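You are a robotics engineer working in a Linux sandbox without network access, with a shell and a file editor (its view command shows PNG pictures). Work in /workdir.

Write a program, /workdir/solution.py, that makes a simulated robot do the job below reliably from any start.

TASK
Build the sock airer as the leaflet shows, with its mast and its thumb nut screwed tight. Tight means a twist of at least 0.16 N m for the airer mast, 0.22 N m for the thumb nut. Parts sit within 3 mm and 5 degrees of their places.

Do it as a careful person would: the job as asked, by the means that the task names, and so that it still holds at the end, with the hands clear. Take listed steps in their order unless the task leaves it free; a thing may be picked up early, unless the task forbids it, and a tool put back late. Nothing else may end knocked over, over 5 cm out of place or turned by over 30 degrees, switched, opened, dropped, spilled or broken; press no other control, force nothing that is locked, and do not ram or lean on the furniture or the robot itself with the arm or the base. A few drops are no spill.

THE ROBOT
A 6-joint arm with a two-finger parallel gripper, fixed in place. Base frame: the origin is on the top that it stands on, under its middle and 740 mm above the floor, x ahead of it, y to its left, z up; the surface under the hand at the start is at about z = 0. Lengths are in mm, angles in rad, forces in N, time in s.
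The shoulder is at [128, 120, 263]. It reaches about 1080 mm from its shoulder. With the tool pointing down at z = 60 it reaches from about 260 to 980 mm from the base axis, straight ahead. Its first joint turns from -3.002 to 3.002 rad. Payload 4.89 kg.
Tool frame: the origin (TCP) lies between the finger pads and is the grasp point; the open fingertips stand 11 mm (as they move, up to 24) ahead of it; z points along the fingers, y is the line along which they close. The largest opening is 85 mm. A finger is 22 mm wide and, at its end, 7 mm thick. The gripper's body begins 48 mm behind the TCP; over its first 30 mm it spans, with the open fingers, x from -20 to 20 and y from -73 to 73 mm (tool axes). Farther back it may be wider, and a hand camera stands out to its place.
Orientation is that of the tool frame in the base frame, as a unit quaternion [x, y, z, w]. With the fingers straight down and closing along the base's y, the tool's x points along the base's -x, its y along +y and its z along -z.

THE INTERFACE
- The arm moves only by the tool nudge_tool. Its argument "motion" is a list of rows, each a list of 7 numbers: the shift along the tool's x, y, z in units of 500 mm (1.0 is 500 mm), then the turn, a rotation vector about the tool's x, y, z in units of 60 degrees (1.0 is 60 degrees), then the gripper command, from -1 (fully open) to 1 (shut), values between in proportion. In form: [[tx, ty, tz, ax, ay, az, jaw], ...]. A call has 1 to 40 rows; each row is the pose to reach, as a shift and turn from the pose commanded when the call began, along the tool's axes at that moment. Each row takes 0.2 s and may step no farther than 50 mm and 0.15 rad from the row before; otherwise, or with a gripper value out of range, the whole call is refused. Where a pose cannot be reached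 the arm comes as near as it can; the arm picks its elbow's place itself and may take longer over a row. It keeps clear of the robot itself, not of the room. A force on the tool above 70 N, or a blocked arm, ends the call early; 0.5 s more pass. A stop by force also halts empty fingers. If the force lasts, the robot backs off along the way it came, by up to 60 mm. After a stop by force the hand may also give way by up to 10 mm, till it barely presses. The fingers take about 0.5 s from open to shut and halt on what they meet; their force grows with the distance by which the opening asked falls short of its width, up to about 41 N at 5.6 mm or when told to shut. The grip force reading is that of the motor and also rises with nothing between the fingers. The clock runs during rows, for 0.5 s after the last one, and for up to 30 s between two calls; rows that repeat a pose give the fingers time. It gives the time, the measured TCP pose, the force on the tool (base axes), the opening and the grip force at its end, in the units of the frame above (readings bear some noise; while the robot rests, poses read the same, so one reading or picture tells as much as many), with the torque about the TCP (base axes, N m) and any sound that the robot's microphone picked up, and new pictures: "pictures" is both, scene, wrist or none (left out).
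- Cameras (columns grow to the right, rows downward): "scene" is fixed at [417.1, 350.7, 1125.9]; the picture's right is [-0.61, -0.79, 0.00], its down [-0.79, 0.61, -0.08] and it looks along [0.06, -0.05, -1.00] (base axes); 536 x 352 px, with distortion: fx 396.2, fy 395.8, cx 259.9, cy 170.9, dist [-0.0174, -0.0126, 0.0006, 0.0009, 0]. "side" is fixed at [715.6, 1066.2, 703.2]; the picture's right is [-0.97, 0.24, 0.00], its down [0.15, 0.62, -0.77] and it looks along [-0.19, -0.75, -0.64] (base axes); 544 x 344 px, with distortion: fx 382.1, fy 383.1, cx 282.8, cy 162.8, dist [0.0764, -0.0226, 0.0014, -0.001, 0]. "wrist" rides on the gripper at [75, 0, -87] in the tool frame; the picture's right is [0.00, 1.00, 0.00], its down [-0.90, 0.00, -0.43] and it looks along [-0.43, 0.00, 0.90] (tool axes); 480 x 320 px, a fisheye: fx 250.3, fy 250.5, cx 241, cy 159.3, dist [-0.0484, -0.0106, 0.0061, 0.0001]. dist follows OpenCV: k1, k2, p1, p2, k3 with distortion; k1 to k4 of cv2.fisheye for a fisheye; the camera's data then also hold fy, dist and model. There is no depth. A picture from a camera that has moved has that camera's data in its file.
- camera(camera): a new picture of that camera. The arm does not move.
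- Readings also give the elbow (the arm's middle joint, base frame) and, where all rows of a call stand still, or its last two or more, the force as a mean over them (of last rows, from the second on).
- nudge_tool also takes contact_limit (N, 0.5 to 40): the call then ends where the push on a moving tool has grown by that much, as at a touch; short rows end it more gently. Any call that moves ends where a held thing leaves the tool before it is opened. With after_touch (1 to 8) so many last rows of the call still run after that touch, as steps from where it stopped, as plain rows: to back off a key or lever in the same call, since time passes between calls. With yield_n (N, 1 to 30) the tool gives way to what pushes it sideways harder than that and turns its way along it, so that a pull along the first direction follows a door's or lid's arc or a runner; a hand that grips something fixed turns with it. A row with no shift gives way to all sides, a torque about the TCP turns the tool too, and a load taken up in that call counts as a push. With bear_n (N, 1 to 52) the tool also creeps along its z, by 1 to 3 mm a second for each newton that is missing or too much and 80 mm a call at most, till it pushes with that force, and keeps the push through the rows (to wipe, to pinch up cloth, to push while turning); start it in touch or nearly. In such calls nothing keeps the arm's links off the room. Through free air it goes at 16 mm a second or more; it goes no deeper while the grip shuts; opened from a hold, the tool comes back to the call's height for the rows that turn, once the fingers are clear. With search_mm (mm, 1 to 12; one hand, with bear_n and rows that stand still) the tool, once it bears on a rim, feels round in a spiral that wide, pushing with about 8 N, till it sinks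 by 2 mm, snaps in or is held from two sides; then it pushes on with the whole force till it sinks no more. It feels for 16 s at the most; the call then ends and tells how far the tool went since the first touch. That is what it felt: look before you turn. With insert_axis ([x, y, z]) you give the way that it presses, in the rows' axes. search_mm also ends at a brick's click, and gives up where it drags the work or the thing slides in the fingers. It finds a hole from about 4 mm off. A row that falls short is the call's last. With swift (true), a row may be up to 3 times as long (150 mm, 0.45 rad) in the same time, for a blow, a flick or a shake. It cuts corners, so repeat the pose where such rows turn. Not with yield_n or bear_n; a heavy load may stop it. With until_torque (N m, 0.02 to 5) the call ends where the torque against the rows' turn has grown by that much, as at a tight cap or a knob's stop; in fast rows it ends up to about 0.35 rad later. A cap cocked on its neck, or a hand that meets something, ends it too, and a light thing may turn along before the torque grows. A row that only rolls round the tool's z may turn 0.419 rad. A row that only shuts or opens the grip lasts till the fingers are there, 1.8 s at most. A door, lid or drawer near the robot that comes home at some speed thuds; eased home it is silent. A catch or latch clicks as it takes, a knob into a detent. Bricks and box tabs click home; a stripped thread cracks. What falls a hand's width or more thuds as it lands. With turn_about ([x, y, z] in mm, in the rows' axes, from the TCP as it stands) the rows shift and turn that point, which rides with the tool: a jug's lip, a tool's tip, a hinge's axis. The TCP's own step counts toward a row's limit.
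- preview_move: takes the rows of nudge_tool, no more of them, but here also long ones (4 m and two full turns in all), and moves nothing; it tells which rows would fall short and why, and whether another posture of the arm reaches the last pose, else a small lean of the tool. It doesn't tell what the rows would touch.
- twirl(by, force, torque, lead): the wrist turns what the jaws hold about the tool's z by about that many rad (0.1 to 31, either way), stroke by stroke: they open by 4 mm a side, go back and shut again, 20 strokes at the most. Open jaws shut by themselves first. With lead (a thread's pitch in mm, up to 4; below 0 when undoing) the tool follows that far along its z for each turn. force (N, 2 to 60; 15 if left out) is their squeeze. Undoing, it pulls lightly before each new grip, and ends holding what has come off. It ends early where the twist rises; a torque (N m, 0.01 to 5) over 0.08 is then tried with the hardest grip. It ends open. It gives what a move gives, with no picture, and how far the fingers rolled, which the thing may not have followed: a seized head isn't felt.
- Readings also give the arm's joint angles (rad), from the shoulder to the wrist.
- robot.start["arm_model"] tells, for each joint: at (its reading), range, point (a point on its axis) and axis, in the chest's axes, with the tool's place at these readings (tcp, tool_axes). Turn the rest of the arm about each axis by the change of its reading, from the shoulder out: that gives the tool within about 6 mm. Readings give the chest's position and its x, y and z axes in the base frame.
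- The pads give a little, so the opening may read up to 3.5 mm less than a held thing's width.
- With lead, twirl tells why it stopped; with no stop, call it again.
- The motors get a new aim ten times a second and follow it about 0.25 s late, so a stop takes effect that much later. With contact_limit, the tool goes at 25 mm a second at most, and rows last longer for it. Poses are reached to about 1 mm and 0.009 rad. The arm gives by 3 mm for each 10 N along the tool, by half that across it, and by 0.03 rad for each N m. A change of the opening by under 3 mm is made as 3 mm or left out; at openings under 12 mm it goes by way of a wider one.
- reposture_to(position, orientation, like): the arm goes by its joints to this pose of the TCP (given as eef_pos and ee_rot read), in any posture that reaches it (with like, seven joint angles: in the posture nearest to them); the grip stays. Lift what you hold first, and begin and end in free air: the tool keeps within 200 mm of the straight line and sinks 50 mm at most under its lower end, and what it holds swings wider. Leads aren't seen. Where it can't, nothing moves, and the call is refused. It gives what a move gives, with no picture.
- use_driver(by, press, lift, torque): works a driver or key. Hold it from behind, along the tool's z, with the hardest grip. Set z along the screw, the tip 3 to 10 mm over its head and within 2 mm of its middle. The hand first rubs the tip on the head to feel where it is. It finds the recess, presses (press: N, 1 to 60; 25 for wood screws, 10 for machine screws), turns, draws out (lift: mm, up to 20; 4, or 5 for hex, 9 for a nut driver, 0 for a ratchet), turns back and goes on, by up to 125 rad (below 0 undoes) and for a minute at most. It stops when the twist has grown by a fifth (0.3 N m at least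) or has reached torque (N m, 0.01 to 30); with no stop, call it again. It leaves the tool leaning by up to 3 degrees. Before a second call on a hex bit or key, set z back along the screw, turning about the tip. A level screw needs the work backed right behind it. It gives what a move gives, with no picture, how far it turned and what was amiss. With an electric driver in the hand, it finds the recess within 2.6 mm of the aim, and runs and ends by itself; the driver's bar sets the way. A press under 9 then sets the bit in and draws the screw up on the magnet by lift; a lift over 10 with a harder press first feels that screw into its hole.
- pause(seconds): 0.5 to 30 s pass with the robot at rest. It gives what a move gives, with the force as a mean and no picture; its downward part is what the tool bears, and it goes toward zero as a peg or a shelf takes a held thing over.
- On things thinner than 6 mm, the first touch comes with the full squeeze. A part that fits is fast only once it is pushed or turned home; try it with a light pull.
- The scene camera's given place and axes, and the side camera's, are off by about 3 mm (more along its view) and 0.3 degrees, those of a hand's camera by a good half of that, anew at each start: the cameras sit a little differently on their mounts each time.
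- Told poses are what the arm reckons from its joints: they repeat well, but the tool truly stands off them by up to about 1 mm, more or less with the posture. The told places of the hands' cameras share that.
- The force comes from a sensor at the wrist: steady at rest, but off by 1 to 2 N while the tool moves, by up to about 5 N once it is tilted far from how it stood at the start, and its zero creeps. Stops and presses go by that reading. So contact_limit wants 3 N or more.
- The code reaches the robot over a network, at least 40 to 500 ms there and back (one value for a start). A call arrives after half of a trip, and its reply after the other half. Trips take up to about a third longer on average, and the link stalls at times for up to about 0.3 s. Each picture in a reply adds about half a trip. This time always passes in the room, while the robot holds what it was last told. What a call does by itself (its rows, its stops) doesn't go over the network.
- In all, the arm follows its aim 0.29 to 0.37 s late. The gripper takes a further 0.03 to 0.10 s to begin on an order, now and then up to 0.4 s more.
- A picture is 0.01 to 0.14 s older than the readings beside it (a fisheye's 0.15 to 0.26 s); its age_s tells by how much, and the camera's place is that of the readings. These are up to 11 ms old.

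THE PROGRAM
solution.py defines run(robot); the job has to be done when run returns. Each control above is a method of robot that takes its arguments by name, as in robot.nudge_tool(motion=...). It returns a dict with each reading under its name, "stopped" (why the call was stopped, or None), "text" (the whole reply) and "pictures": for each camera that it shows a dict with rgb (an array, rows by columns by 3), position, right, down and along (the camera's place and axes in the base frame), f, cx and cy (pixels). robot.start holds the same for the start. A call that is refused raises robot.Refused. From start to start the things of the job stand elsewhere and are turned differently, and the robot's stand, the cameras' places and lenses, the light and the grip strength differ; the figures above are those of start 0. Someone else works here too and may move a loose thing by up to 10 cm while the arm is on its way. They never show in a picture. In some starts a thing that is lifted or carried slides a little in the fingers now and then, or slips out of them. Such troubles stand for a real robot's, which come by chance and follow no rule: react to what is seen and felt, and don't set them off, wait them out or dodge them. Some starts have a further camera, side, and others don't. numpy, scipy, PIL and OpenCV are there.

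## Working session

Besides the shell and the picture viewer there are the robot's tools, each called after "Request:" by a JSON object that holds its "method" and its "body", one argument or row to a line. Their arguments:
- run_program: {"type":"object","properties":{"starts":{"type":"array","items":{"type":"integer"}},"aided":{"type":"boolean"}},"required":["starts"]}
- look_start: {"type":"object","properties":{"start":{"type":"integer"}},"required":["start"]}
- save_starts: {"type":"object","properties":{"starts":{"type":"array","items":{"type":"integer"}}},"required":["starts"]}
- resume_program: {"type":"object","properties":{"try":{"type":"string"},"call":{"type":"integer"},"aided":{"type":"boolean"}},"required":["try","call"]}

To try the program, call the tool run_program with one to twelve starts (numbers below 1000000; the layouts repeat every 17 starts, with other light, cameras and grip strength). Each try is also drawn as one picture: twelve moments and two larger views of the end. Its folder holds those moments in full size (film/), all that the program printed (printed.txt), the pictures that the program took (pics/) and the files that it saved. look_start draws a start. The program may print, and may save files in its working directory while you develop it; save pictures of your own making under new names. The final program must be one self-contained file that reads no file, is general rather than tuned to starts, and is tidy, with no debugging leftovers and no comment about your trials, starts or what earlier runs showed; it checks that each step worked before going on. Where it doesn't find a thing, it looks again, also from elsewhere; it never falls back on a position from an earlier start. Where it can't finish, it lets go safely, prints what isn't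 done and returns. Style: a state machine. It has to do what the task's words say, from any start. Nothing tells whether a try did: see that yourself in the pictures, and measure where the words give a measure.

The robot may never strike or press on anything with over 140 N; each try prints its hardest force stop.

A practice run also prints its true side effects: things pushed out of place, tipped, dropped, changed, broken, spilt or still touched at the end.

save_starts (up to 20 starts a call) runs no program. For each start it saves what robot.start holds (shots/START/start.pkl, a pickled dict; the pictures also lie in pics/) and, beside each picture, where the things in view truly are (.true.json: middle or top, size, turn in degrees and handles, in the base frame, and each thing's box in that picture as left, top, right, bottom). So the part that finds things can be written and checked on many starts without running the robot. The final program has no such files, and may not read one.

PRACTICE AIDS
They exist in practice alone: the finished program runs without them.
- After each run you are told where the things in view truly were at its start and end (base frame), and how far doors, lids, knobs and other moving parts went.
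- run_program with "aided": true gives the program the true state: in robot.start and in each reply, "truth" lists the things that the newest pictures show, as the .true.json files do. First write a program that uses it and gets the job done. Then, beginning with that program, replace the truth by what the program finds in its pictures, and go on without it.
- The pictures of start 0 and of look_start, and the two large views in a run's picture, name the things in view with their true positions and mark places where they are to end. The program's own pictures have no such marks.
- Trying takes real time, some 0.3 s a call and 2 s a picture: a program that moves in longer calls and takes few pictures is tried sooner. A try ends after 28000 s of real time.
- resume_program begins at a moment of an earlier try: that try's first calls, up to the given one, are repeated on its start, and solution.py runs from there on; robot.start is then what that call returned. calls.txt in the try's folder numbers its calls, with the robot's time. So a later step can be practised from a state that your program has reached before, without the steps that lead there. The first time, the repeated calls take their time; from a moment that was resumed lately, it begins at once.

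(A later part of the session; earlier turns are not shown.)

Request:
{"method": "run_program", "body": {
  "starts": [0,5,13],
  "aided": true
}}

```text
start 0: the program ran to its end; ended at 332 s after 116 calls; force stops 0; side effects: none; picture: runs/025_start0/film.png
truly, at the start (base frame, mm): airer foot middle [574.0, 160.0, 25.0], turned 113.0 degrees; drip dish middle [551.0, 427.0, 11.0], turned 46.0 degrees; slotted crown middle [884.0, 554.0, 12.0], turned 68.0 degrees; airer arm middle [844.0, 397.0, 34.0], turned -45.0 degrees; airer arm middle [814.0, 367.0, 34.0], turned -45.0 degrees; airer arm middle [784.0, 337.0, 34.0], turned -45.0 degrees; airer arm middle [476.0, 29.0, 34.0], turned -45.0 degrees; airer arm middle [446.0, -1.0, 34.0], turned -45.0 degrees; airer arm middle [416.0, -30.0, 34.0], turned -45.0 degrees; locking disc middle [310.0, 128.0, 12.0], turned -159.0 degrees; airer mast middle [363.0, 299.0, 15.0], turned -7.0 degrees; thumb nut middle [238.0, -44.0, 13.0], turned 174.0 degrees; wool rinse flask cap middle [476.0, -295.0, 177.0], turned -133.0 degrees; wool rinse flask middle [476.0, -295.0, 93.0], turned -133.0 degrees; sock airer leaflet middle [782.0, 66.0, 133.0], turned -134.0 degrees; washing line carton middle [384.0, -389.0, 40.0], turned -133.0 degrees
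truly, at the end (base frame, mm): airer foot middle [573.0, 160.0, 25.0], turned 113.0 degrees; drip dish middle [574.0, 161.0, 25.0], turned 45.0 degrees; slotted crown middle [573.0, 159.0, 183.0], turned 93.0 degrees; airer arm middle [844.0, 397.0, 34.0], turned -45.0 degrees; airer arm middle [814.0, 367.0, 34.0], turned -45.0 degrees; airer arm middle [784.0, 337.0, 34.0], turned -45.0 degrees; airer arm middle [476.0, 29.0, 34.0], turned -45.0 degrees; airer arm middle [446.0, -1.0, 34.0], turned -45.0 degrees; airer arm middle [416.0, -30.0, 34.0], turned -45.0 degrees; locking disc middle [310.0, 128.0, 12.0], turned -159.0 degrees; airer mast middle [573.0, 160.0, 133.0], turned 21.0 degrees; thumb nut middle [238.0, -44.0, 13.0], turned 174.0 degrees; sock airer leaflet middle [782.0, 66.0, 133.0], turned -134.0 degrees
twirl 16.755  [573.4 159.9 184.1]
twirl 10.28 the twist at the wrist rose to the torque asked for [573.2 159.8 182. ]
standing mast 1.5 [572.3  159.62  36.  ]
grasp, disc: there is no room to take it
grasp, disc: there is no room to take it
grasp, disc: there is no room to take it
grasp, disc: there is no room to take it
grasp, disc: there is no room to take it
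grasp, disc: there is no room to take it
grasp, disc: there is no room to take it
grasp, disc: there is no room to take it
grasp, disc: there is no room to take it
not done: arm, arm, arm, arm, arm, arm, disc, nut
calls 116 views 26 real 358 s

start 5: the program ran to its end; ended at 193 s after 93 calls; force stops 0; side effects: none; picture: runs/025_start5/film.png
truly, at the start (base frame, mm): airer foot middle [486.0, 242.0, 25.0], turned -40.0 degrees; drip dish middle [675.0, 151.0, 11.0], turned 143.0 degrees; slotted crown middle [545.0, 395.0, 12.0], turned 16.0 degrees; airer arm middle [879.0, 291.0, 34.0], turned -45.0 degrees; airer arm middle [849.0, 261.0, 34.0], turned -45.0 degrees; airer arm middle [820.0, 231.0, 34.0], turned -45.0 degrees; airer arm middle [511.0, -77.0, 34.0], turned -45.0 degrees; airer arm middle [482.0, -107.0, 34.0], turned -45.0 degrees; airer arm middle [452.0, -136.0, 34.0], turned -45.0 degrees; locking disc middle [369.0, 143.0, 4.0], turned 71.0 degrees; airer mast middle [558.0, 28.0, 15.0], turned -66.0 degrees; thumb nut middle [389.0, -175.0, 13.0], turned -52.0 degrees; sock airer leaflet middle [790.0, -79.0, 133.0], turned -134.0 degrees
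truly, at the end (base frame, mm): airer foot middle [486.0, 242.0, 25.0], turned -40.0 degrees; drip dish middle [675.0, 151.0, 11.0], turned 143.0 degrees; slotted crown middle [545.0, 395.0, 12.0], turned 16.0 degrees; airer arm middle [879.0, 291.0, 34.0], turned -45.0 degrees; airer arm middle [849.0, 261.0, 34.0], turned -45.0 degrees; airer arm middle [820.0, 231.0, 34.0], turned -45.0 degrees; airer arm middle [511.0, -77.0, 34.0], turned -45.0 degrees; airer arm middle [482.0, -107.0, 34.0], turned -45.0 degrees; airer arm middle [452.0, -136.0, 34.0], turned -45.0 degrees; locking disc middle [369.0, 143.0, 4.0], turned 71.0 degrees; airer mast middle [558.0, 28.0, 15.0], turned -66.0 degrees; thumb nut middle [389.0, -175.0, 13.0], turned -52.0 degrees
grasp, dish: the dish is not where it was
grasp, dish: the dish is not where it was
grasp, dish: the dish is not where it was
grasp, dish: the dish is not where it was
grasp, dish: the dish is not where it was
grasp, dish: the dish is not where it was
grasp, dish: the dish is not where it was
grasp, dish: the dish is not where it was
grasp, dish: the dish is not where it was
not done: dish, mast, crown, arm, arm, arm, arm, arm, arm, disc, nut
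calls 93 views 38 real 129 s

start 13: the program ran to its end; ended at 318 s after 128 calls; force stops 0; side effects: none; picture: runs/025_start13/film.png
truly, at the start (base frame, mm): airer foot middle [398.0, -488.0, 25.0], turned 161.0 degrees; drip dish middle [104.0, -513.0, 11.0], turned -135.0 degrees; slotted crown middle [186.0, -349.0, 12.0], turned 3.0 degrees; airer arm middle [416.0, -223.0, 34.0], turned 0.0 degrees; airer arm middle [416.0, -265.0, 34.0], turned 0.0 degrees; airer arm middle [416.0, -307.0, 34.0], turned 0.0 degrees; airer arm middle [416.0, -743.0, 34.0], turned 0.0 degrees; airer arm middle [416.0, -785.0, 34.0], turned 0.0 degrees; airer arm middle [416.0, -827.0, 34.0], turned 0.0 degrees; locking disc middle [302.0, -738.0, 9.0], turned 135.0 degrees; airer mast middle [350.0, -887.0, 17.0], turned -45.0 degrees; thumb nut middle [126.0, -796.0, 13.0], turned 42.0 degrees; sock airer leaflet middle [633.0, -463.0, 133.0], turned -89.0 degrees; sock clip pot cap middle [637.0, -58.0, 52.0], turned -92.0 degrees; sock clip pot middle [637.0, -58.0, 28.0], turned -92.0 degrees
truly, at the end (base frame, mm): airer foot middle [398.0, -488.0, 25.0], turned 161.0 degrees; drip dish middle [104.0, -513.0, 11.0], turned -135.0 degrees; slotted crown middle [186.0, -349.0, 12.0], turned 3.0 degrees; airer arm middle [416.0, -223.0, 34.0], turned 0.0 degrees; airer arm middle [416.0, -265.0, 34.0], turned 0.0 degrees; airer arm middle [416.0, -307.0, 34.0], turned 0.0 degrees; airer arm middle [416.0, -743.0, 34.0], turned 0.0 degrees; airer arm middle [416.0, -785.0, 34.0], turned 0.0 degrees; airer arm middle [416.0, -827.0, 34.0], turned 0.0 degrees; locking disc middle [302.0, -738.0, 9.0], turned 135.0 degrees;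 airer mast middle [350.0, -887.0, 17.0], turned -45.0 degrees; thumb nut middle [126.0, -796.0, 13.0], turned 42.0 degrees; sock airer leaflet middle [633.0, -463.0, 133.0], turned -89.0 degrees
calibrate, foot: the foot has moved
calibrate, foot: the foot has moved
calibrate, foot: the foot has moved
calibrate, foot: the foot has moved
calibrate, foot: the foot has moved
calibrate, foot: the foot has moved
calibrate, foot: the foot has moved
calibrate, foot: the foot is not where it was
calibrate, foot: the foot has moved
not done: dish, mast, crown, arm, arm, arm, arm, arm, arm, disc, nut
calls 128 views 51 real 204 s
```

```bash
cd /workdir && wc -l src/*.py && cat build.sh
```

```text
   66 src/debug.py
  114 src/hand.py
  418 src/job.py
  152 src/kin.py
  218 src/parts.py
  286 src/plan.py
  319 src/vision.py
   52 src/x_arm.py
    1 src/x_model.py
   13 src/x_util.py
 1639 total
#!/bin/bash
cd /workdir
cat src/kin.py src/vision.py src/parts.py src/plan.py src/hand.py src/job.py > solution.py
[ "$1" = debug ] && cat src/debug.py >> solution.py
python3 -c "import solution" && wc -l solution.py
```

```bash
cd /workdir && cat src/job.py
```

```text
# ---------------------------------------------------------------- the job

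@dataclass
class Fitting:
    """How a part goes on: heights of its origin when set down and of the rim that it has to pass,
    the force and width with which it is felt in, and how far the hand stands back to see past it."""
    height: float
    rim: float
    force: float
    width: float
    peek: float = 0.0


@dataclass
class Thread:
    """How a part is screwed on: the TCP's height over its origin, and the twist to give it, in N m."""
    hold: float
    opening: float
    torque: float


FITTINGS = {DISH: Fitting(SEAT[DISH], STUD_TOP, 6, 3, 35), MAST: Fitting(42, STUD_TOP, 8, 4),
            CROWN: Fitting(SEAT[CROWN], MAST_TOP, 6, 3), ARM: Fitting(SEAT[ARM], SEAT[ARM] + TANG, 4, 2, 15),
            DISC: Fitting(SEAT[DISC], MAST_TOP, 5, 3), NUT: Fitting(226, MAST_TOP, 6, 3)}
THREADS = {MAST: Thread(144, 40, 0.24), NUT: Thread(28, 48, 0.3)}
AWKWARD, PATIENCE = 4.0, 9


class State(Enum):
    SURVEY, CALIBRATE, CHOOSE, SEEK, GRASP, SET_ASIDE, AIM, INSERT, RELEASE, CHECK, SCREW, RECOVER, GIVE_UP, DONE = range(14)


class Missing(Trouble):
    """A part is not where it was."""

    def __init__(self, part):
        super().__init__(f"the {part.kind.name} is not where it was")
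        self.part = part


class Job:
    """The state machine. Each state is the method of its name and gives the next state."""

    def __init__(self, robot):
        self.robot, self.hand = robot, Hand(robot)
        self.room = Room(self.hand.kinematics)
        self.part, self.missing = self.room.foot, None
        self.grip, self.seat, self.aside = None, None, False
        self.shunned, self.moved_aside, self.refuted = [], set(), []

    def run(self):
        state = State.SURVEY
        while state is not State.DONE:
            try:
                state = getattr(self, state.name.lower())()
            except (Trouble, self.robot.Refused) as trouble:
                print(f"{state.name.lower()}, {self.part.kind.name}: {trouble}")
                self.part.troubles += 1
                self.missing = trouble.part if isinstance(trouble, Missing) else self.missing
                state = (State.DONE if state is State.GIVE_UP else
                         State.RECOVER if self.part.troubles < PATIENCE else State.GIVE_UP)

    # ------------------------------------------------------------ moving and looking

    def space(self, opening=None):
        if self.hand.holding:
            return self.room.space(self.part.kind.width, self.part, self.grip.pose.inv())
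        return self.room.space(opening or self.hand.opening)

    def go(self, goal, opening=None):
        """Takes the hand to a pose by a clear way."""
        route = self.space(opening).route(self.hand.pose, goal)
        if route is None:
            raise Trouble("there is no clear way")
        if opening and not self.hand.holding:
            self.hand.opening = opening
        self.hand.move(*route)

    def rise(self):
        self.hand.move(self.space().way_up(self.hand.pose, SKY)[1])

    def over(self, point, height, lean=0.0, yaws=YAWS):
        """The easiest pose that points the hand at a place from a height."""
        space, poses = self.space(), [pointing_down(yaw, lean) for yaw in yaws]
        poses = [Pose(point - R[:, 2] * (height - point[2]) / -R[2, 2], R) for R in poses]
        return min(poses, key=lambda pose: space.cost(pose, 3) + 0.1 * pose.gap(self.hand.pose)[1])

    def lookouts(self):
        """Poses high over the work, on the line from the robot to where the scene camera looks."""
        camera, origin = told_camera(self.robot.start["pictures"]["scene"]), self.hand.kinematics.origin
        way = bearing(camera.p - camera.R[:, 2] * camera.p[2] / camera.R[2, 2] - origin)
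        return [Pose(origin + reach * heading(way), pointing_down(way + side * math.pi / 2)).at_height(SKY)
                for reach, side in ((430, 1), (430, -1), (720, -1), (720, 1))]

    def unhidden(self, view, part):
        """A view without the load, and without what stands higher than a part."""
        bodies = [other.pose(other.kind.points) for other in self.room.others(part)
                  if other.pose.p[2] > part.pose.p[2] + 9 and not (self.hand.holding and other is self.part)]
        if self.hand.holding and part is not self.part:
            bodies.append((self.hand.pose @ self.grip.pose.inv())(self.part.kind.points))
        return view.without(bodies)

    def sightings(self, views, part, spotter=None):
        """Where some views suggest that a part lies, the likeliest first, leaving out what is accounted for."""
        fixed, others = columns(STAND + self.room.backdrop), self.room.others(part)
        found = [(score - np.linalg.norm(pose.p - view.camera.p) / 3000, Part(part.kind, pose))
                 for view in views for score, pose in (spotter or spot)(view, part.kind)]
        return [seen.pose for _, seen in sorted(found, key=lambda pair: -pair[0])
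                if distances(fixed, seen.middle[None]).min() > 0
                and not any(other.covers(seen.middle) for other in others if not other.pose.p[2] > 100)]

    def recognise(self, part, view):
        """Measures a loose part in a close view, where it was or wherever else that view shows it."""
        clear = self.unhidden(view, part)
        fit = fit_loose(clear, part.kind, part.pose)
        if not fit.good():
            fits = [fit_loose(clear, part.kind, guess) for guess in self.sightings([view], part)[:3]]
            fit = best_fit([fit] + fits)
        if not fit.good():
            raise Missing(part)
        shift, part.pose = fit.pose.gap(part.pose)[0], fit.pose
        return shift

    def measure_airer(self, view):
        foot = self.room.foot
        fit = fit_shape(self.unhidden(view, foot), FOOT.shape, foot.pose, (15, 15, 0, 0, 0, 0))
        if not fit.good(0.45):
            raise Missing(foot)
        self.room.move_airer(fit.pose.p)

    def measure_crown(self, view):
        crown = self.room.crown
        shape = crown_shape(tuple(self.room.open_pockets()))
        fit = fit_shape(self.unhidden(view, crown), shape, crown.pose, (3, 3, 0.5, 0.03, 0.03, 0.15), NEAR,
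                        crown.pose.shifted(12 * UP))
        if not fit.good(0.4):
            raise Trouble("the crown is not seen on the mast")
        self.room.move_crown(fit.pose)

    def measure_load(self, view):
        fit = fit_held(view, self.part.kind, view.tool @ self.grip.pose.inv())
        if not fit.good(0.4):
            raise Trouble("it is not seen in the fingers")
        self.grip = replace(self.grip, pose=fit.pose.inv() @ view.tool)

    def see_seated(self, part, play):
        """Measures a part on the airer, from other sides if it does not show from here."""
        for attempt in range(3):
            if attempt:
                yaw = bearing(self.hand.pose.R[:, 0]) + 2
                self.go(self.over(part.middle, part.pose.p[2] + part.kind.height + 70, 0, (yaw, yaw + 0.5)))
            view = self.hand.wrist_view()
            fit = fit_seated(self.unhidden(view, part), part.kind, part.pose, play)
            if fit.good(0.45):
                return fit
        part.fitted = False
        raise Missing(part)

    # ------------------------------------------------------------ where parts go

    def seats(self, part):
        """The poses that a part may be set down in, each with a cost."""
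        axis = self.room.foot.pose.at_height(FITTINGS[part.kind].height).p
        if part.kind is ARM:
            return self.room.pocket_seats()
        if part.kind is CROWN:
            blind = self.hand.kinematics.swivel(axis)
            return [(0, Pose(axis, turn((blind + pocket_angle(i + 0.5)) * UP))) for i in range(POCKETS)]
        return [(0, Pose(axis, turn(yaw * UP))) for yaw in YAWS]

    def plan_grasp(self):
        """Picks the grasp, and decides whether the part has to be laid down elsewhere first."""
        part, room, near = self.part, self.room, self.hand.pose
        cost, grasp = (BLOCKED, None) if self.aside else room.best_grasp(part, self.seats(part), near, self.shunned)
        if cost > AWKWARD and part.kind is not ARM and (self.aside or part not in self.moved_aside):
            other_cost, other = room.best_grasp(part, room.resting_places(part), near, self.shunned)
            if other_cost < cost - 2:
                self.aside, grasp = True, other
        if grasp is None:
            raise Trouble("there is no room to take it")
        self.grip = grasp
        return part.pose @ grasp.pose

    def height_over_seat(self):
        return (self.hand.pose @ self.grip.pose.inv()).p[2] - self.seat.p[2]

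    # ------------------------------------------------------------ the states

    def survey(self):
        """Finds the kit and what stands round it."""
        hand, room, origin = self.hand, self.room, self.hand.kinematics.origin
        hand.move(Pose(origin + 430 * heading(bearing(hand.pose.p - origin)), hand.pose.R).at_height(SKY))
        views = [hand.scene_view()]
        for lookout in self.lookouts():
            self.go(lookout, FULL_OPENING)
            views.append(hand.wrist_view())
        views.append(hand.scene_view())
        for part in room.parts:
            part.pose = None
        for part in sorted(room.parts, key=lambda part: (part.kind is not ARM, part.kind is NUT)):
            found = self.sightings(views, part, spot_racked if part.kind is ARM else spot)
            if found:
                part.pose = found[0]
            elif part.kind in (ARM, FOOT):
                raise Trouble(f"no {part.kind.name} was found")
            if part is room.of_kind(ARM)[-1]:
                room.furnish(views)
        return State.CALIBRATE

    def calibrate(self):
        """Finds how the hand's camera sits, from views of the foot from several sides."""
        foot, views, poses = self.room.foot, [], []
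        ahead = self.hand.kinematics.swivel(foot.pose.p)
        for yaw, lean, height in ((1.0, 0, 130), (2.1, -0.3, 200), (3.1, 0.35, 120), (4.2, -0.2, 100), (5.3, 0, 180)):
            pose = self.over(foot.pose.p, height, lean, [ahead + yaw])
            self.go(pose if self.space().cost(pose, 2) < 2 else self.over(foot.pose.p, height + 30), FULL_OPENING)
            view = self.hand.wrist_view()
            self.measure_airer(view)
            views.append(view)
            poses.append(foot.pose)
        if max(pose.gap(foot.pose)[0] for pose in poses) > 10:
            raise Trouble("the foot has moved")
        self.hand.mount = fit_mount(views, FOOT.shape, poses, self.hand.mount)
        self.room.calibrated = True
        return State.CHOOSE

    def choose(self):
        """Takes up the next part in the leaflet's order."""
        room = self.room
        loose = [part for part in room.parts if not part.fitted]
        if not loose:
            self.rise()
            return State.DONE
        self.part, self.aside, self.shunned, self.refuted = loose[0], False, [], []
        if self.part.kind is ARM:
            self.part = min((part for part in loose if part.kind is ARM),
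                            key=lambda part: np.linalg.norm(part.middle - room.foot.pose.p))
            for later in loose:
                if len(room.open_pockets()) == POCKETS and later.kind is not ARM and later.pose is not None \
                        and later not in self.moved_aside and room.cost_under_arms(later) > AWKWARD:
                    self.part, self.aside = later, True
        self.missing = self.part if self.part.pose is None else None
        return State.SEEK if self.missing else State.GRASP

    def seek(self):
        """Looks for a missing part, from one lookout after another."""
        part, hand = self.missing, self.hand
        if part.pose is not None:
            self.refuted.append(part.middle)
        lookouts = self.lookouts()
        for index in hand.random.permutation(len(lookouts)):
            self.go(lookouts[index], FULL_OPENING)
            views = [hand.scene_view()] + ([] if hand.holding else [hand.wrist_view()])
            for pose in self.sightings(views, part):
                middle = Part(part.kind, pose).middle
                if sum(np.linalg.norm(middle - old) < 20 for old in self.refuted) < 2:
                    if part is self.room.foot:
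                        self.room.move_airer(pose.p)
                    part.pose, self.missing = pose, None
                    return self.resume()
        raise Trouble(f"the {part.kind.name} is nowhere to be seen")

    def grasp(self):
        """Takes the part, looking at it from above and again between the open fingers."""
        hand, part = self.hand, self.part
        for _ in range(4):
            self.go(backed(self.plan_grasp(), HOVER), self.grip.opening)
            if self.recognise(part, hand.wrist_view()) < 25:
                break
        tool = self.plan_grasp()
        self.go(backed(tool, HOVER), self.grip.opening)
        blocked = hand.touch(backed(tool, 4))
        if self.recognise(part, hand.wrist_view()) > 4:
            raise Trouble("it has moved")
        if blocked or hand.touch(part.pose @ self.grip.pose) or not hand.shut_on(part.kind.width):
            self.shunned.append(self.grip)
            raise Trouble("the fingers did not get round it")
        lifted = hand.pose.shifted(LIFT * UP)
        hand.move(lifted, backed(lifted, HOVER - LIFT))
        return State.SET_ASIDE if self.aside else State.AIM

    def set_aside(self):
        """Lays the part down where it is easy to take."""
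        hand, part = self.hand, self.part
        self.measure_load(hand.wrist_view())
        self.seat = self.room.best_seat(part, self.grip, self.room.resting_places(part))[1]
        if self.seat is None:
            raise Trouble("there is no room to lay it down")
        tool = self.seat @ self.grip.pose
        self.go(tool.shifted(HOVER * UP))
        hand.touch(tool.shifted(-2 * UP), 4)
        if self.height_over_seat() > 3:
            raise Trouble("something is in the way")
        hand.open_to(self.grip.opening)
        part.pose = self.seat
        self.moved_aside.add(part)
        hand.move(backed(hand.pose, HOVER))
        return State.CHOOSE

    def aim(self):
        """Brings the part over the airer, and measures both in one picture."""
        part, fitting = self.part, FITTINGS[self.part.kind]
        seat = self.room.best_seat(part, self.grip, self.seats(part))[1]
        if seat is None:
            raise Trouble("its seat cannot be reached")
        hover = seat.at_height(fitting.rim + 25) @ self.grip.pose
        upright = Pose(hover.p, turn(shortest_turn(hover.R[:, 2], -UP)) @ hover.R)
        self.go(hover.toward(upright, 0.6) @ Pose(-fitting.peek * EX))
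        view = self.hand.wrist_view()
        self.measure_load(view)
        self.measure_airer(view)
        if part.kind is ARM:
            self.measure_crown(view)
        self.seat = self.room.best_seat(part, self.grip, [(cost + option.gap(seat)[1], option)
                                                          for cost, option in self.seats(part)])[1]
        return State.INSERT

    def insert(self):
        """Lowers the part onto its seat, feeling for the way where it lands on a rim."""
        hand, fitting = self.hand, FITTINGS[self.part.kind]
        home, lead, up = self.seat @ self.grip.pose, self.grip.pose.inv().p, self.seat.R[:, 2]
        over_rim = home.shifted((fitting.rim - fitting.height + 2) * up)
        self.go(over_rim.shifted(20 * UP))
        for _ in range(3 if self.part.kind is ARM else 1):
            hand.settle(over_rim, lead, 0.25 if self.part.kind is ARM else 0.5)
            landed = hand.touch(home.shifted(-4 * up), 4)
            if self.height_over_seat() < fitting.rim - fitting.height - 3:
                break
            if self.part.kind is ARM:
                hand.move(hand.pose.shifted(2 * up))
        if not landed:
            raise Trouble("it met no seat")
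        for _ in range(3):
            before = self.height_over_seat()
            if before < 1.5:
                break
            hand.search(-up, fitting.force, fitting.width)
            if self.height_over_seat() > before - 1.5:
                break
        if self.height_over_seat() > 2:
            raise Trouble(f"it stays {self.height_over_seat():.0f} mm over its seat")
        return State.RELEASE

    def release(self):
        hand, part = self.hand, self.part
        hand.open_to(self.grip.opening)
        self.room.build_in(part, self.seat)
        hand.move(backed(hand.pose, 50))
        return State.CHECK

    def check(self):
        """Sees that the part sits where it was put."""
        part = self.part
        fit = self.see_seated(part, 3.0)
        offset, tilt = fit.pose.gap(part.pose)
        if part.kind is CROWN:
            self.room.move_crown(fit.pose)
        if offset > 6 or fit.pose.R[2, 2] < math.cos(0.2):
            part.pose, part.fitted = fit.pose, False
            raise Trouble("it has not stayed in its seat")
        return State.SCREW if part.kind in THREADS else State.CHOOSE

    def screw(self):
        """Turns the mast or the nut from above till it is tight."""
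        hand, part, thread = self.hand, self.part, THREADS[self.part.kind]
        self.go(self.over(self.room.foot.pose.p, MAST_TOP + 60), thread.opening)
        self.measure_airer(hand.wrist_view())
        tool = Pose(self.room.foot.pose.p, hand.pose.R).at_height(part.pose.p[2] + thread.hold)
        hand.move(tool.at_height(hand.pose.p[2]))
        if hand.touch(tool):
            raise Trouble("the fingers did not get round it")
        hand.settle(tool, np.zeros(3), 0.4)
        for _ in range(5):
            rolled, tight = hand.twirl(31, thread.torque)
            print("twirl", rolled, hand.stopped, hand.pose.p)
            part.pose = part.pose.at_height(max(part.pose.p[2] - PITCH * rolled / (2 * math.pi), SEAT[part.kind]))
            if tight:
                break
        hand.open_to(thread.opening)
        hand.move(hand.pose.at_height(MAST_TOP + 60))
        if not tight:
            raise Trouble("it does not become tight")
        self.measure_airer(hand.wrist_view())
        standing = self.see_seated(part, 0.3).pose.p[2] - SEAT[part.kind]
        print("standing", part.kind.name, round(standing, 1), part.pose.p)
        part.pose = part.pose.at_height(SEAT[part.kind])
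        return State.CHOOSE

    def recover(self):
        """Gets the hand clear after a trouble."""
        hand = self.hand
        if not hand.holding:
            hand.open_to(max(hand.opening, self.grip.opening if self.grip else FULL_OPENING))
        self.hand.move(self.space().way_up(hand.pose, min(hand.pose.p[2] + HOVER, SKY))[1])
        return State.SEEK if self.missing else self.resume()

    def resume(self):
        """The state that carries the work on."""
        if self.part is self.room.foot:
            return State.CALIBRATE if self.room.fixtures and self.part.pose else State.SURVEY
        if self.hand.holding:
            return State.SET_ASIDE if self.aside else State.AIM
        if self.part.fitted:
            return State.SCREW if self.part.kind in THREADS else State.CHOOSE
        return State.GRASP

    def give_up(self):
        print("not done:", ", ".join(part.kind.name for part in self.room.parts if not part.fitted))
        if self.hand.holding:
            self.set_aside()
        self.rise()
        return State.DONE


def run(robot):
    Job(robot).run()
```

```bash
cd /workdir && cat src/plan.py src/hand.py
```

```text
# ---------------------------------------------------------------- the room, and ways through it

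SKY, HOVER, LIFT = 320.0, 80.0, 22.0
LINK_RADIUS, BLOCKED = 55.0, 50.0
YAWS = np.radians(np.arange(0, 360, 15))
SLANTS = [UP] + [UP + slope * heading(yaw) for slope in (0.25, 0.6) for yaw in YAWS[::3]]

TABLE = Solid((-2000, -2000, -50), (2000, 2000, 0), comfort=2)
STAND = [Solid((-120, -210, 0), (150, 120, 100)), drum(25, 0, 900, -85, -170)]
BERTH = [Solid((-14, -21, -25), (12, 21, 17.5), comfort=2), Solid((80, -21, -25), (88, 21, 17.5), comfort=2),
         Solid((-17, -36, -25), (101, 36, -14.5), comfort=4)]
BOARD = [Solid((-100, -35, 0), (100, 35, BOARD_TOP), comfort=2), drum(5, 0, 30, -67), drum(5, 0, 30, 67)]
BACKDROP = [Solid((-2000, 335, 0), (2000, 400, 2000), comfort=20), Solid((385, 175, 0), (2000, 400, 195), comfort=20),
            Solid((-2000, 165, 0), (-385, 400, 195), comfort=20)]


def leaflet_solid(half_width):
    return Solid((-half_width, 0, -100), (half_width, 282, 0), comfort=20, pose=LEAFLET_FACE)


def columns(solids):
    return [np.array(column) for column in zip(*[(s.pose.p, s.pose.R, s.low, s.high, s.radius) for s in solids])]


def distances(solid_columns, points):
    """How far each point is from each solid; negative inside."""
    p, R, low, high, radius = solid_columns
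    local = (points - p[:, None]) @ R
    x, y, z = np.moveaxis(np.maximum(low[:, None] - local, local - high[:, None]), -1, 0)
    flat = np.hypot(np.maximum(x, 0), np.maximum(y, 0)) + np.minimum(np.maximum(x, y), 0) - radius[:, None]
    return np.hypot(np.maximum(flat, 0), np.maximum(z, 0)) + np.minimum(np.maximum(flat, z), 0)


@dataclass(eq=False)
class Part:
    """One part of the kit: where it was last seen, and whether it is built in."""
    kind: Kind
    pose: Pose = None
    fitted: bool = False
    pocket: int = None
    troubles: int = 0

    @property
    def middle(self):
        return self.pose(self.kind.points.mean(0))

    @property
    def solids(self):
        return [solid.placed(self.pose) for solid in self.kind.solids]

    def covers(self, point):
        """Whether a point lies over or under this part."""
        return distances(columns(self.solids), np.array([(point[0], point[1], self.middle[2])])).min() < 6


@dataclass
class Grasp:
    """The tool's pose in a part's frame, the opening to come in with, and how little it is liked."""
    pose: Pose
    opening: float
    cost: float


class Space:
    """The solids that the robot has to keep clear of, with its fingers at an opening and a load in them."""

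    def __init__(self, kinematics, solids, opening, load=np.zeros((0, 3))):
        self.kinematics, self.solids = kinematics, columns(solids)
        self.comfort = np.array([solid.comfort for solid in solids])
        self.balls = np.vstack([hand_balls(round(opening)), np.column_stack([load, np.zeros(len(load))])])

    def cost(self, tool, caution=1.0):
        """Zero for an easy pose well clear of things, BLOCKED or more at a touch, infinite out of reach."""
        q = self.kinematics.solve(tool)
        if q is None or q[0] < -1.86 or q[2] > 2.74:
            return math.inf
        strain = ramp(-q[2], -0.5, -0.25) + ramp(q[2], 2.55, 2.74) + ramp(abs(q[5]), 2.7, 3.0)
        joints = np.array(self.kinematics.chain(q)[1][1:])
        links = np.linspace(joints[:-1], joints[1:], 5)[1:].reshape(-1, 3)
        near = distances(self.solids, tool([(0, 0, -80)]))[:, 0] < 270
        gaps = distances(self.solids, links).min(1) - LINK_RADIUS
        hand = distances([column[near] for column in self.solids], tool(self.balls[:, :3])) - self.balls[:, 3]
        gaps[near] = np.minimum(gaps[near], hand.min(1))
        return float(strain + np.clip(caution * self.comfort / np.maximum(gaps, 1e-3) - 1, 0, BLOCKED).sum())

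    def line_cost(self, start, end, caution=1.0):
        """The worst cost on a straight line, its start left out."""
        count = math.ceil(start.gap(end)[0] / 30 + 1e-6)
        return max(self.cost(start.toward(end, (i + 1) / count), caution) for i in range(count))

    def way_up(self, pose, height):
        """The clearest straight way from a pose up to a height: its cost and its end."""
        if pose.p[2] >= height:
            return 0.0, pose
        best = math.inf, pose
        for rank, way in enumerate(SLANTS):
            if best[0] <= 0.1 * rank:
                break
            end = pose.shifted(way * (height - pose.p[2]))
            best = min(best, (0.1 * rank + self.line_cost(pose, end, 2), end), key=lambda option: option[0])
        return best

    def swing(self, start, end):
        """Poses from one to another as the joints would take them, on an even slope."""
        first, last = self.kinematics.solve(start), self.kinematics.solve(end)
        if first is None or last is None:
            return [start.toward(end, t) for t in np.linspace(0, 1, 9)[1:]]
        count = math.ceil(max(start.gap(end)[0] / 45, np.abs(last - first).max() / 0.3, 1))
        return [self.kinematics.chain(first + t * (last - first))[0].at_height(start.toward(end, t).p[2])
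                for t in np.arange(1, count) / count] + [end]

    def route(self, start, goal):
        """The clearest of the ways that rise, swing across and come down; None if all are blocked."""
        best = math.inf, None
        for rank, height in enumerate((0, 170, 250, SKY)):
            if best[0] <= 0.2 * rank:
                break
            (up, first), (down, last) = self.way_up(start, height), self.way_up(goal, height)
            across = self.swing(first, last)
            over = max(self.cost(pose, 3) for pose in across)
            if max(down, over) < BLOCKED:
                best = min(best, (0.2 * rank + up + over + down, [first, *across, goal]), key=lambda option: option[0])
        return best[1]


def backed(tool, distance):
    return tool.shifted(-distance * tool.R[:, 2])


def leant_grasp(yaw, lean, width, tip, top):
    """A grasp across an upright axis, with the fingers' lowest corner at the height tip."""
    R = pointing_down(yaw, lean)
    end = tip + FINGER_HALF_WIDTH * abs(math.sin(lean))
    rise = min(top - end, 20) / 2
    return Pose((end + rise) * UP - (finger_reach(width) - rise / math.cos(lean)) * R[:, 2], R)


@lru_cache
def grasps(kind):
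    """The ways to take a part, the best liked first."""
    found = []
    if kind is MAST:
        for along, lean, roll, depth, flip, gap in itertools.product(
                (75, 62, 90, 105), (20, 10, 30, 40, 0, -10, -20), (0, -15, 15, -30, 30), (11, 14, 17), (0, 1), (18, 10)):
            R = turn(math.radians(roll) * UP) @ axes(-EX - math.tan(math.radians(lean)) * UP, (2 * flip - 1) * UP)
            cost = abs(along - 75) / 30 + abs(lean - 20) / 25 + abs(roll) / 15 + (depth - 11) / 15 + 2 * flip
            found.append(Grasp(Pose(along * UP - depth * R[:, 2], R), kind.width + gap, cost + 0.8 * (gap < 18)))
    elif kind is ARM:
        for lean in (0, 8, -8, 16, -16, 24):
            pose = leant_grasp(math.pi, math.radians(lean), kind.width, 19.5, kind.height).shifted(21 * EX)
            found.append(Grasp(pose, 26, abs(lean) / 2))
    else:
        leans = (0, 8, -8, 15, -15) if kind is DISC else (0, 10, -10, 20, -20, 30, -30, 40, -40)
        for (rank, tip), lean, yaw, gap in itertools.product(enumerate(kind.tips), leans, YAWS, (20, 10)):
            pose = leant_grasp(yaw, math.radians(lean), kind.width, tip, kind.height)
            found.append(Grasp(pose, kind.width + gap, abs(lean) / 15 + 0.4 * rank + 0.6 * (gap < 20)))
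    return sorted(found, key=lambda grasp: grasp.cost)


class Room:
    """What is known of the table: the kit's parts, and the things that stand round them."""

    def __init__(self, kinematics):
        self.kinematics = kinematics
        self.parts = [Part(kind) for kind in (FOOT, DISH, MAST, CROWN, *[ARM] * POCKETS, DISC, NUT)]
        self.foot, self.crown = self.of_kind(FOOT)[0], self.of_kind(CROWN)[0]
        self.foot.fitted = True
        self.frame, self.backdrop, self.fixtures = None, [], []

    def furnish(self, views):
        """Lays out the table from the racked arms, whose tangs point to its front, and from some views of it."""
        arms = self.of_kind(ARM)
        middle = np.mean([arm.middle for arm in arms], 0) * (1, 1, 0)
        for arm in arms:
            arm.pose = arm.pose if arm.pose.R[:, 0] @ (middle - self.kinematics.origin) > 0 else end_for_end(arm.pose)
        self.frame = Pose(middle, axes(UP, -sum(arm.pose.R[:, 1] for arm in arms)))
        self.backdrop = [solid.placed(self.frame) for solid in BACKDROP]
        self.fixtures = [solid.placed(arm.pose) for arm in arms for solid in BERTH]
        boards = [(score, pose) for view in views for score, pose in spot_board(view, self.frame.R)
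                  if self.frame.inv()(pose.p)[1] < -90]
        if boards:
            self.fixtures += [solid.placed(max(boards, key=lambda spot: spot[0])[1]) for solid in BOARD]
        leaflets = [(score, pose, view) for view in views for score, pose in spot_leaflet(view, self.frame.R)
                    if score > 0.75 and np.linalg.norm(self.frame.inv()(pose.p) - 100 * EY) < 150]
        if leaflets:
            _, pose, view = max(leaflets, key=lambda spot: spot[0])
            pose = fit_shape(view, LEAFLET, pose, (20, 10, 0, 0, 0, 0.08), NEAR).pose
            self.backdrop.append(leaflet_solid(215).placed(pose))
        else:
            self.backdrop.append(leaflet_solid(280).placed(self.frame @ Pose(80 * EY)))

    def of_kind(self, kind):
        return [part for part in self.parts if part.kind is kind]

    def others(self, part):
        return [other for other in self.parts if other is not part and other.pose is not None]

    def build_in(self, part, pose):
        part.pose, part.fitted = pose, True
        if part.kind is ARM:
            part.pocket = min(range(POCKETS), key=lambda index: self.pocket(index).gap(pose)[0])

    def move_airer(self, place):
        shift = (place - self.foot.pose.p) * (1, 1, 0)
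        for part in self.parts:
            if part.fitted:
                part.pose = part.pose.shifted(shift)

    def move_crown(self, pose):
        self.crown.pose = pose
        for arm in self.of_kind(ARM):
            if arm.fitted:
                arm.pose = self.pocket(arm.pocket)

    def pocket(self, index):
        """An arm's pose in one of the crown's pockets."""
        return self.crown.pose @ Pose(R=turn(pocket_angle(index) * UP)) @ Pose((POCKET_RADIUS, 0, CROWN.height - TANG))

    def open_pockets(self):
        return sorted(set(range(POCKETS)) - {arm.pocket for arm in self.of_kind(ARM) if arm.fitted})

    def pocket_seats(self):
        """The open pockets with their costs: one that balances the crown comes first, then one near the wrist's stop."""
        free, blind = self.open_pockets(), self.kinematics.swivel(self.crown.pose.p) + math.pi
        return [(2 * ((index + POCKETS // 2) % POCKETS in free)
                 + abs(wrap(bearing(self.pocket(index).R[:, 0]) - blind)) / 2, self.pocket(index)) for index in free]

    def resting_places(self, part):
        """Poses for a part on the clearest stretch of the table that is within easy reach, each with a cost."""
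        x, y = np.meshgrid(np.arange(-260, 261, 20), np.arange(-340, -99, 20))
        places = self.frame(np.column_stack([x.ravel(), y.ravel(), np.full(x.size, 10)]))
        solids = STAND + self.backdrop + self.fixtures + [drum(150, 0, 300).placed(self.foot.pose)]
        clear = distances(columns(solids + [s for other in self.others(part) for s in other.solids]), places).min(0)
        reach = np.linalg.norm((places - self.kinematics.origin)[:, :2], axis=1)
        place = places[np.argmax(np.minimum(clear, 150) - np.maximum(abs(reach - 540) - 130, 0))] * (1, 1, 0)
        if part.kind is not MAST:
            return [(0, Pose(place, turn(yaw * UP))) for yaw in YAWS]
        ways = [heading(bearing(place - self.kinematics.origin) + side * math.pi / 2) for side in (-1, 1)]
        return [(0, lying_mast(place - 80 * way, way)) for way in ways]

    def cost_under_arms(self, part):
        """What it would cost to take a part once all arms are in."""
        wheel = [solid.placed(self.pocket(index)) for index in range(POCKETS) for solid in ARM.solids]
        room = copy.copy(self)
        room.fixtures = self.fixtures + wheel
        return room.best_grasp(part, self.resting_places(part), Pose(R=pointing_down(0)))[0]

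    def space(self, opening, spare=None, load=None):
        """The space for the hand, but for the spare part; load is that part's pose in the hand, if it is held."""
        solids = [TABLE, *STAND, *self.backdrop, *self.fixtures] + [solid for part in self.others(spare) for solid in part.solids]
        return Space(self.kinematics, solids, opening, *([load(spare.kind.points)] if load else []))

    def best_seat(self, part, grasp, seats):
        """The cost and the pose of the seat, out of several, that a grasp reaches best."""
        space, best = self.space(grasp.opening, part), (math.inf, None)
        for cost, seat in sorted(seats, key=lambda option: option[0]):
            tool = seat @ grasp.pose
            for pose, caution in ((tool, 0.2), (backed(tool, 40), 1), (tool.shifted(HOVER * UP), 2)):
                cost += space.cost(pose, caution) if cost < best[0] else 0
            best = min(best, (cost, seat), key=lambda option: option[0])
        return best

    def best_grasp(self, part, seats, near, shunned=()):
        """The grasp that takes a part most easily and can bring it to one of its seats, with its cost.

        Of equal grasps it takes the one nearest to the axes `near`, and it avoids those like the shunned ones.
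        """
        shut, spaces, best = self.space(part.kind.width, part), {}, (BLOCKED, None)
        for grasp in grasps(part.kind):
            if grasp.cost >= best[0]:
                break
            if grasp.opening not in spaces:
                spaces[grasp.opening] = self.space(grasp.opening, part)
            tool, space = part.pose @ grasp.pose, spaces[grasp.opening]
            costs = [lambda: 0.1 * tool.gap(near)[1] + 3 * sum(grasp.pose.gap(old.pose)[1] < 0.3 for old in shunned),
                     lambda: space.cost(tool) + shut.cost(tool),
                     lambda: shut.cost(tool.shifted(LIFT * UP)) + space.line_cost(tool, backed(tool, HOVER)),
                     lambda: space.way_up(backed(tool, HOVER), 280)[0],
                     lambda: self.best_seat(part, grasp, seats)[0]]
            total = grasp.cost
            for cost in costs:
                total += cost() if total < best[0] else 0
            best = min(best, (total, grasp), key=lambda option: option[0])
        return best


# ---------------------------------------------------------------- the robot

ROW_SHIFT, ROW_TURN, CALL_ROWS, CALL_TURN = 45.0, 0.13, 40, 2.5


class Trouble(Exception):
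    """A step did not go as it should."""


class Hand:
    """The arm with its fingers, and the cameras."""

    def __init__(self, robot):
        self.robot, self.kinematics = robot, Kinematics(robot.start)
        self.opening, self.least_width = FULL_OPENING, 0.0
        self.read(robot.start)
        self.told_mount = self.mount = self.pose.inv() @ told_camera(robot.start["pictures"]["wrist"])
        self.random = np.random.default_rng(0)

    @property
    def holding(self):
        return self.least_width > 0

    def read(self, reply):
        self.pose = Pose(reply["eef_pos"], Rotation.from_quat(reply["ee_rot"]).as_matrix())
        self.joints = np.array(reply["joint angles"])[ARM_JOINTS]
        self.width, self.stopped = reply["gripper_width"], reply["stopped"] or ""
        if self.width < self.least_width:
            self.least_width = 0.0
            raise Trouble("it slipped out of the fingers")
        return reply

    def nudge(self, poses, **options):
        jaw = 1 - 2 * self.opening / FULL_OPENING
        steps = [self.pose.inv() @ pose for pose in poses]
        rows = [[*step.p / 500, *rotvec(step.R) / (math.pi / 3), jaw] for step in steps]
        self.read(self.robot.nudge_tool(motion=np.array(rows).tolist(), **options))

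    def run_through(self, path, shift, **options):
        """Goes through poses in rows of a given length. Tells whether it was stopped on the way."""
        poses = [self.pose]
        for goal in path:
            last = poses[-1]
            distance, angle = last.gap(goal)
            count = max(1, math.ceil(distance / shift), math.ceil(angle / ROW_TURN))
            poses += [last.toward(goal, (i + 1) / count) for i in range(count)]
        poses = poses[1:] + [poses[-1]]
        while poses:
            batch = list(itertools.takewhile(lambda pose: self.pose.gap(pose)[1] < CALL_TURN, poses[:CALL_ROWS]))
            self.nudge(batch, **options)
            if self.stopped:
                return True
            distance, angle = self.pose.gap(batch[-1])
            if distance > 4 or angle > 0.018:
                raise Trouble("the arm fell short")
            poses = poses[len(batch):]
        return False

    def move(self, *path):
        if self.run_through(path, ROW_SHIFT):
            raise Trouble(self.stopped)

    def touch(self, goal, force=5.0):
        """Creeps toward a pose. Tells whether it met something."""
        return self.run_through([goal], 6, contact_limit=force)

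    def settle(self, goal, point, tolerance):
        """Brings a point that rides with the tool over its goal; small tilts free joints that stick."""
        for attempt in range(10):
            miss = self.pose(point) - goal(point)
            if math.hypot(*miss[:2]) < tolerance and abs(miss[2]) < 1 and self.pose.gap(goal)[1] < 0.015:
                return
            tilt = self.random.uniform(-0.005, 0.005, 3) * (attempt > 0)
            self.move(goal @ Pose(point, turn(tilt)) @ Pose(-point))

    def search(self, down, force, width):
        """Feels round for the hole, then pushes home."""
        self.nudge([self.pose] * 3, bear_n=force, search_mm=width, insert_axis=(self.pose.R.T @ down).tolist())

    def shut_on(self, width):
        """Grips with full force. Tells whether the fingers hold something of that width."""
        self.opening = 0.0
        self.nudge([self.pose] * 2)
        if width - 4 < self.width < width + 2:
            self.least_width = self.width - 3
        return self.holding

    def open_to(self, opening):
        self.opening, self.least_width = opening, 0.0
        self.nudge([self.pose] * 2)

    def twirl(self, angle, torque):
        """Screws on what stands between the fingers. Gives how far they rolled, and whether it became tight."""
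        reply = self.read(self.robot.twirl(by=angle, force=15, torque=torque, lead=math.copysign(PITCH, angle)))
        self.opening = self.width
        return float(reply["fingers rolled"]), "rose to the torque" in self.stopped

    def wrist_view(self):
        picture = self.robot.camera(camera="wrist")["pictures"]["wrist"]
        tool = Pose(self.pose.p, told_camera(picture).R @ self.told_mount.R.T)
        view = View(picture, tool @ self.mount, tool)
        view.hide_hand(self.width)
        return view

    def scene_view(self):
        view = View(self.robot.camera(camera="scene")["pictures"]["scene"])
        cube = np.array(list(itertools.product((-1, 1), repeat=3)))
        joints = [self.kinematics.origin * (1, 1, 0), *self.kinematics.chain(self.joints)[1], self.pose.p]
        for first, second in zip(joints, joints[1:]):
            view.hide(np.vstack([first + LINK_RADIUS * cube, second + LINK_RADIUS * cube]))
        view.hide(self.pose(hand_balls(FULL_OPENING)[:, :3]), 8)
        return view
```

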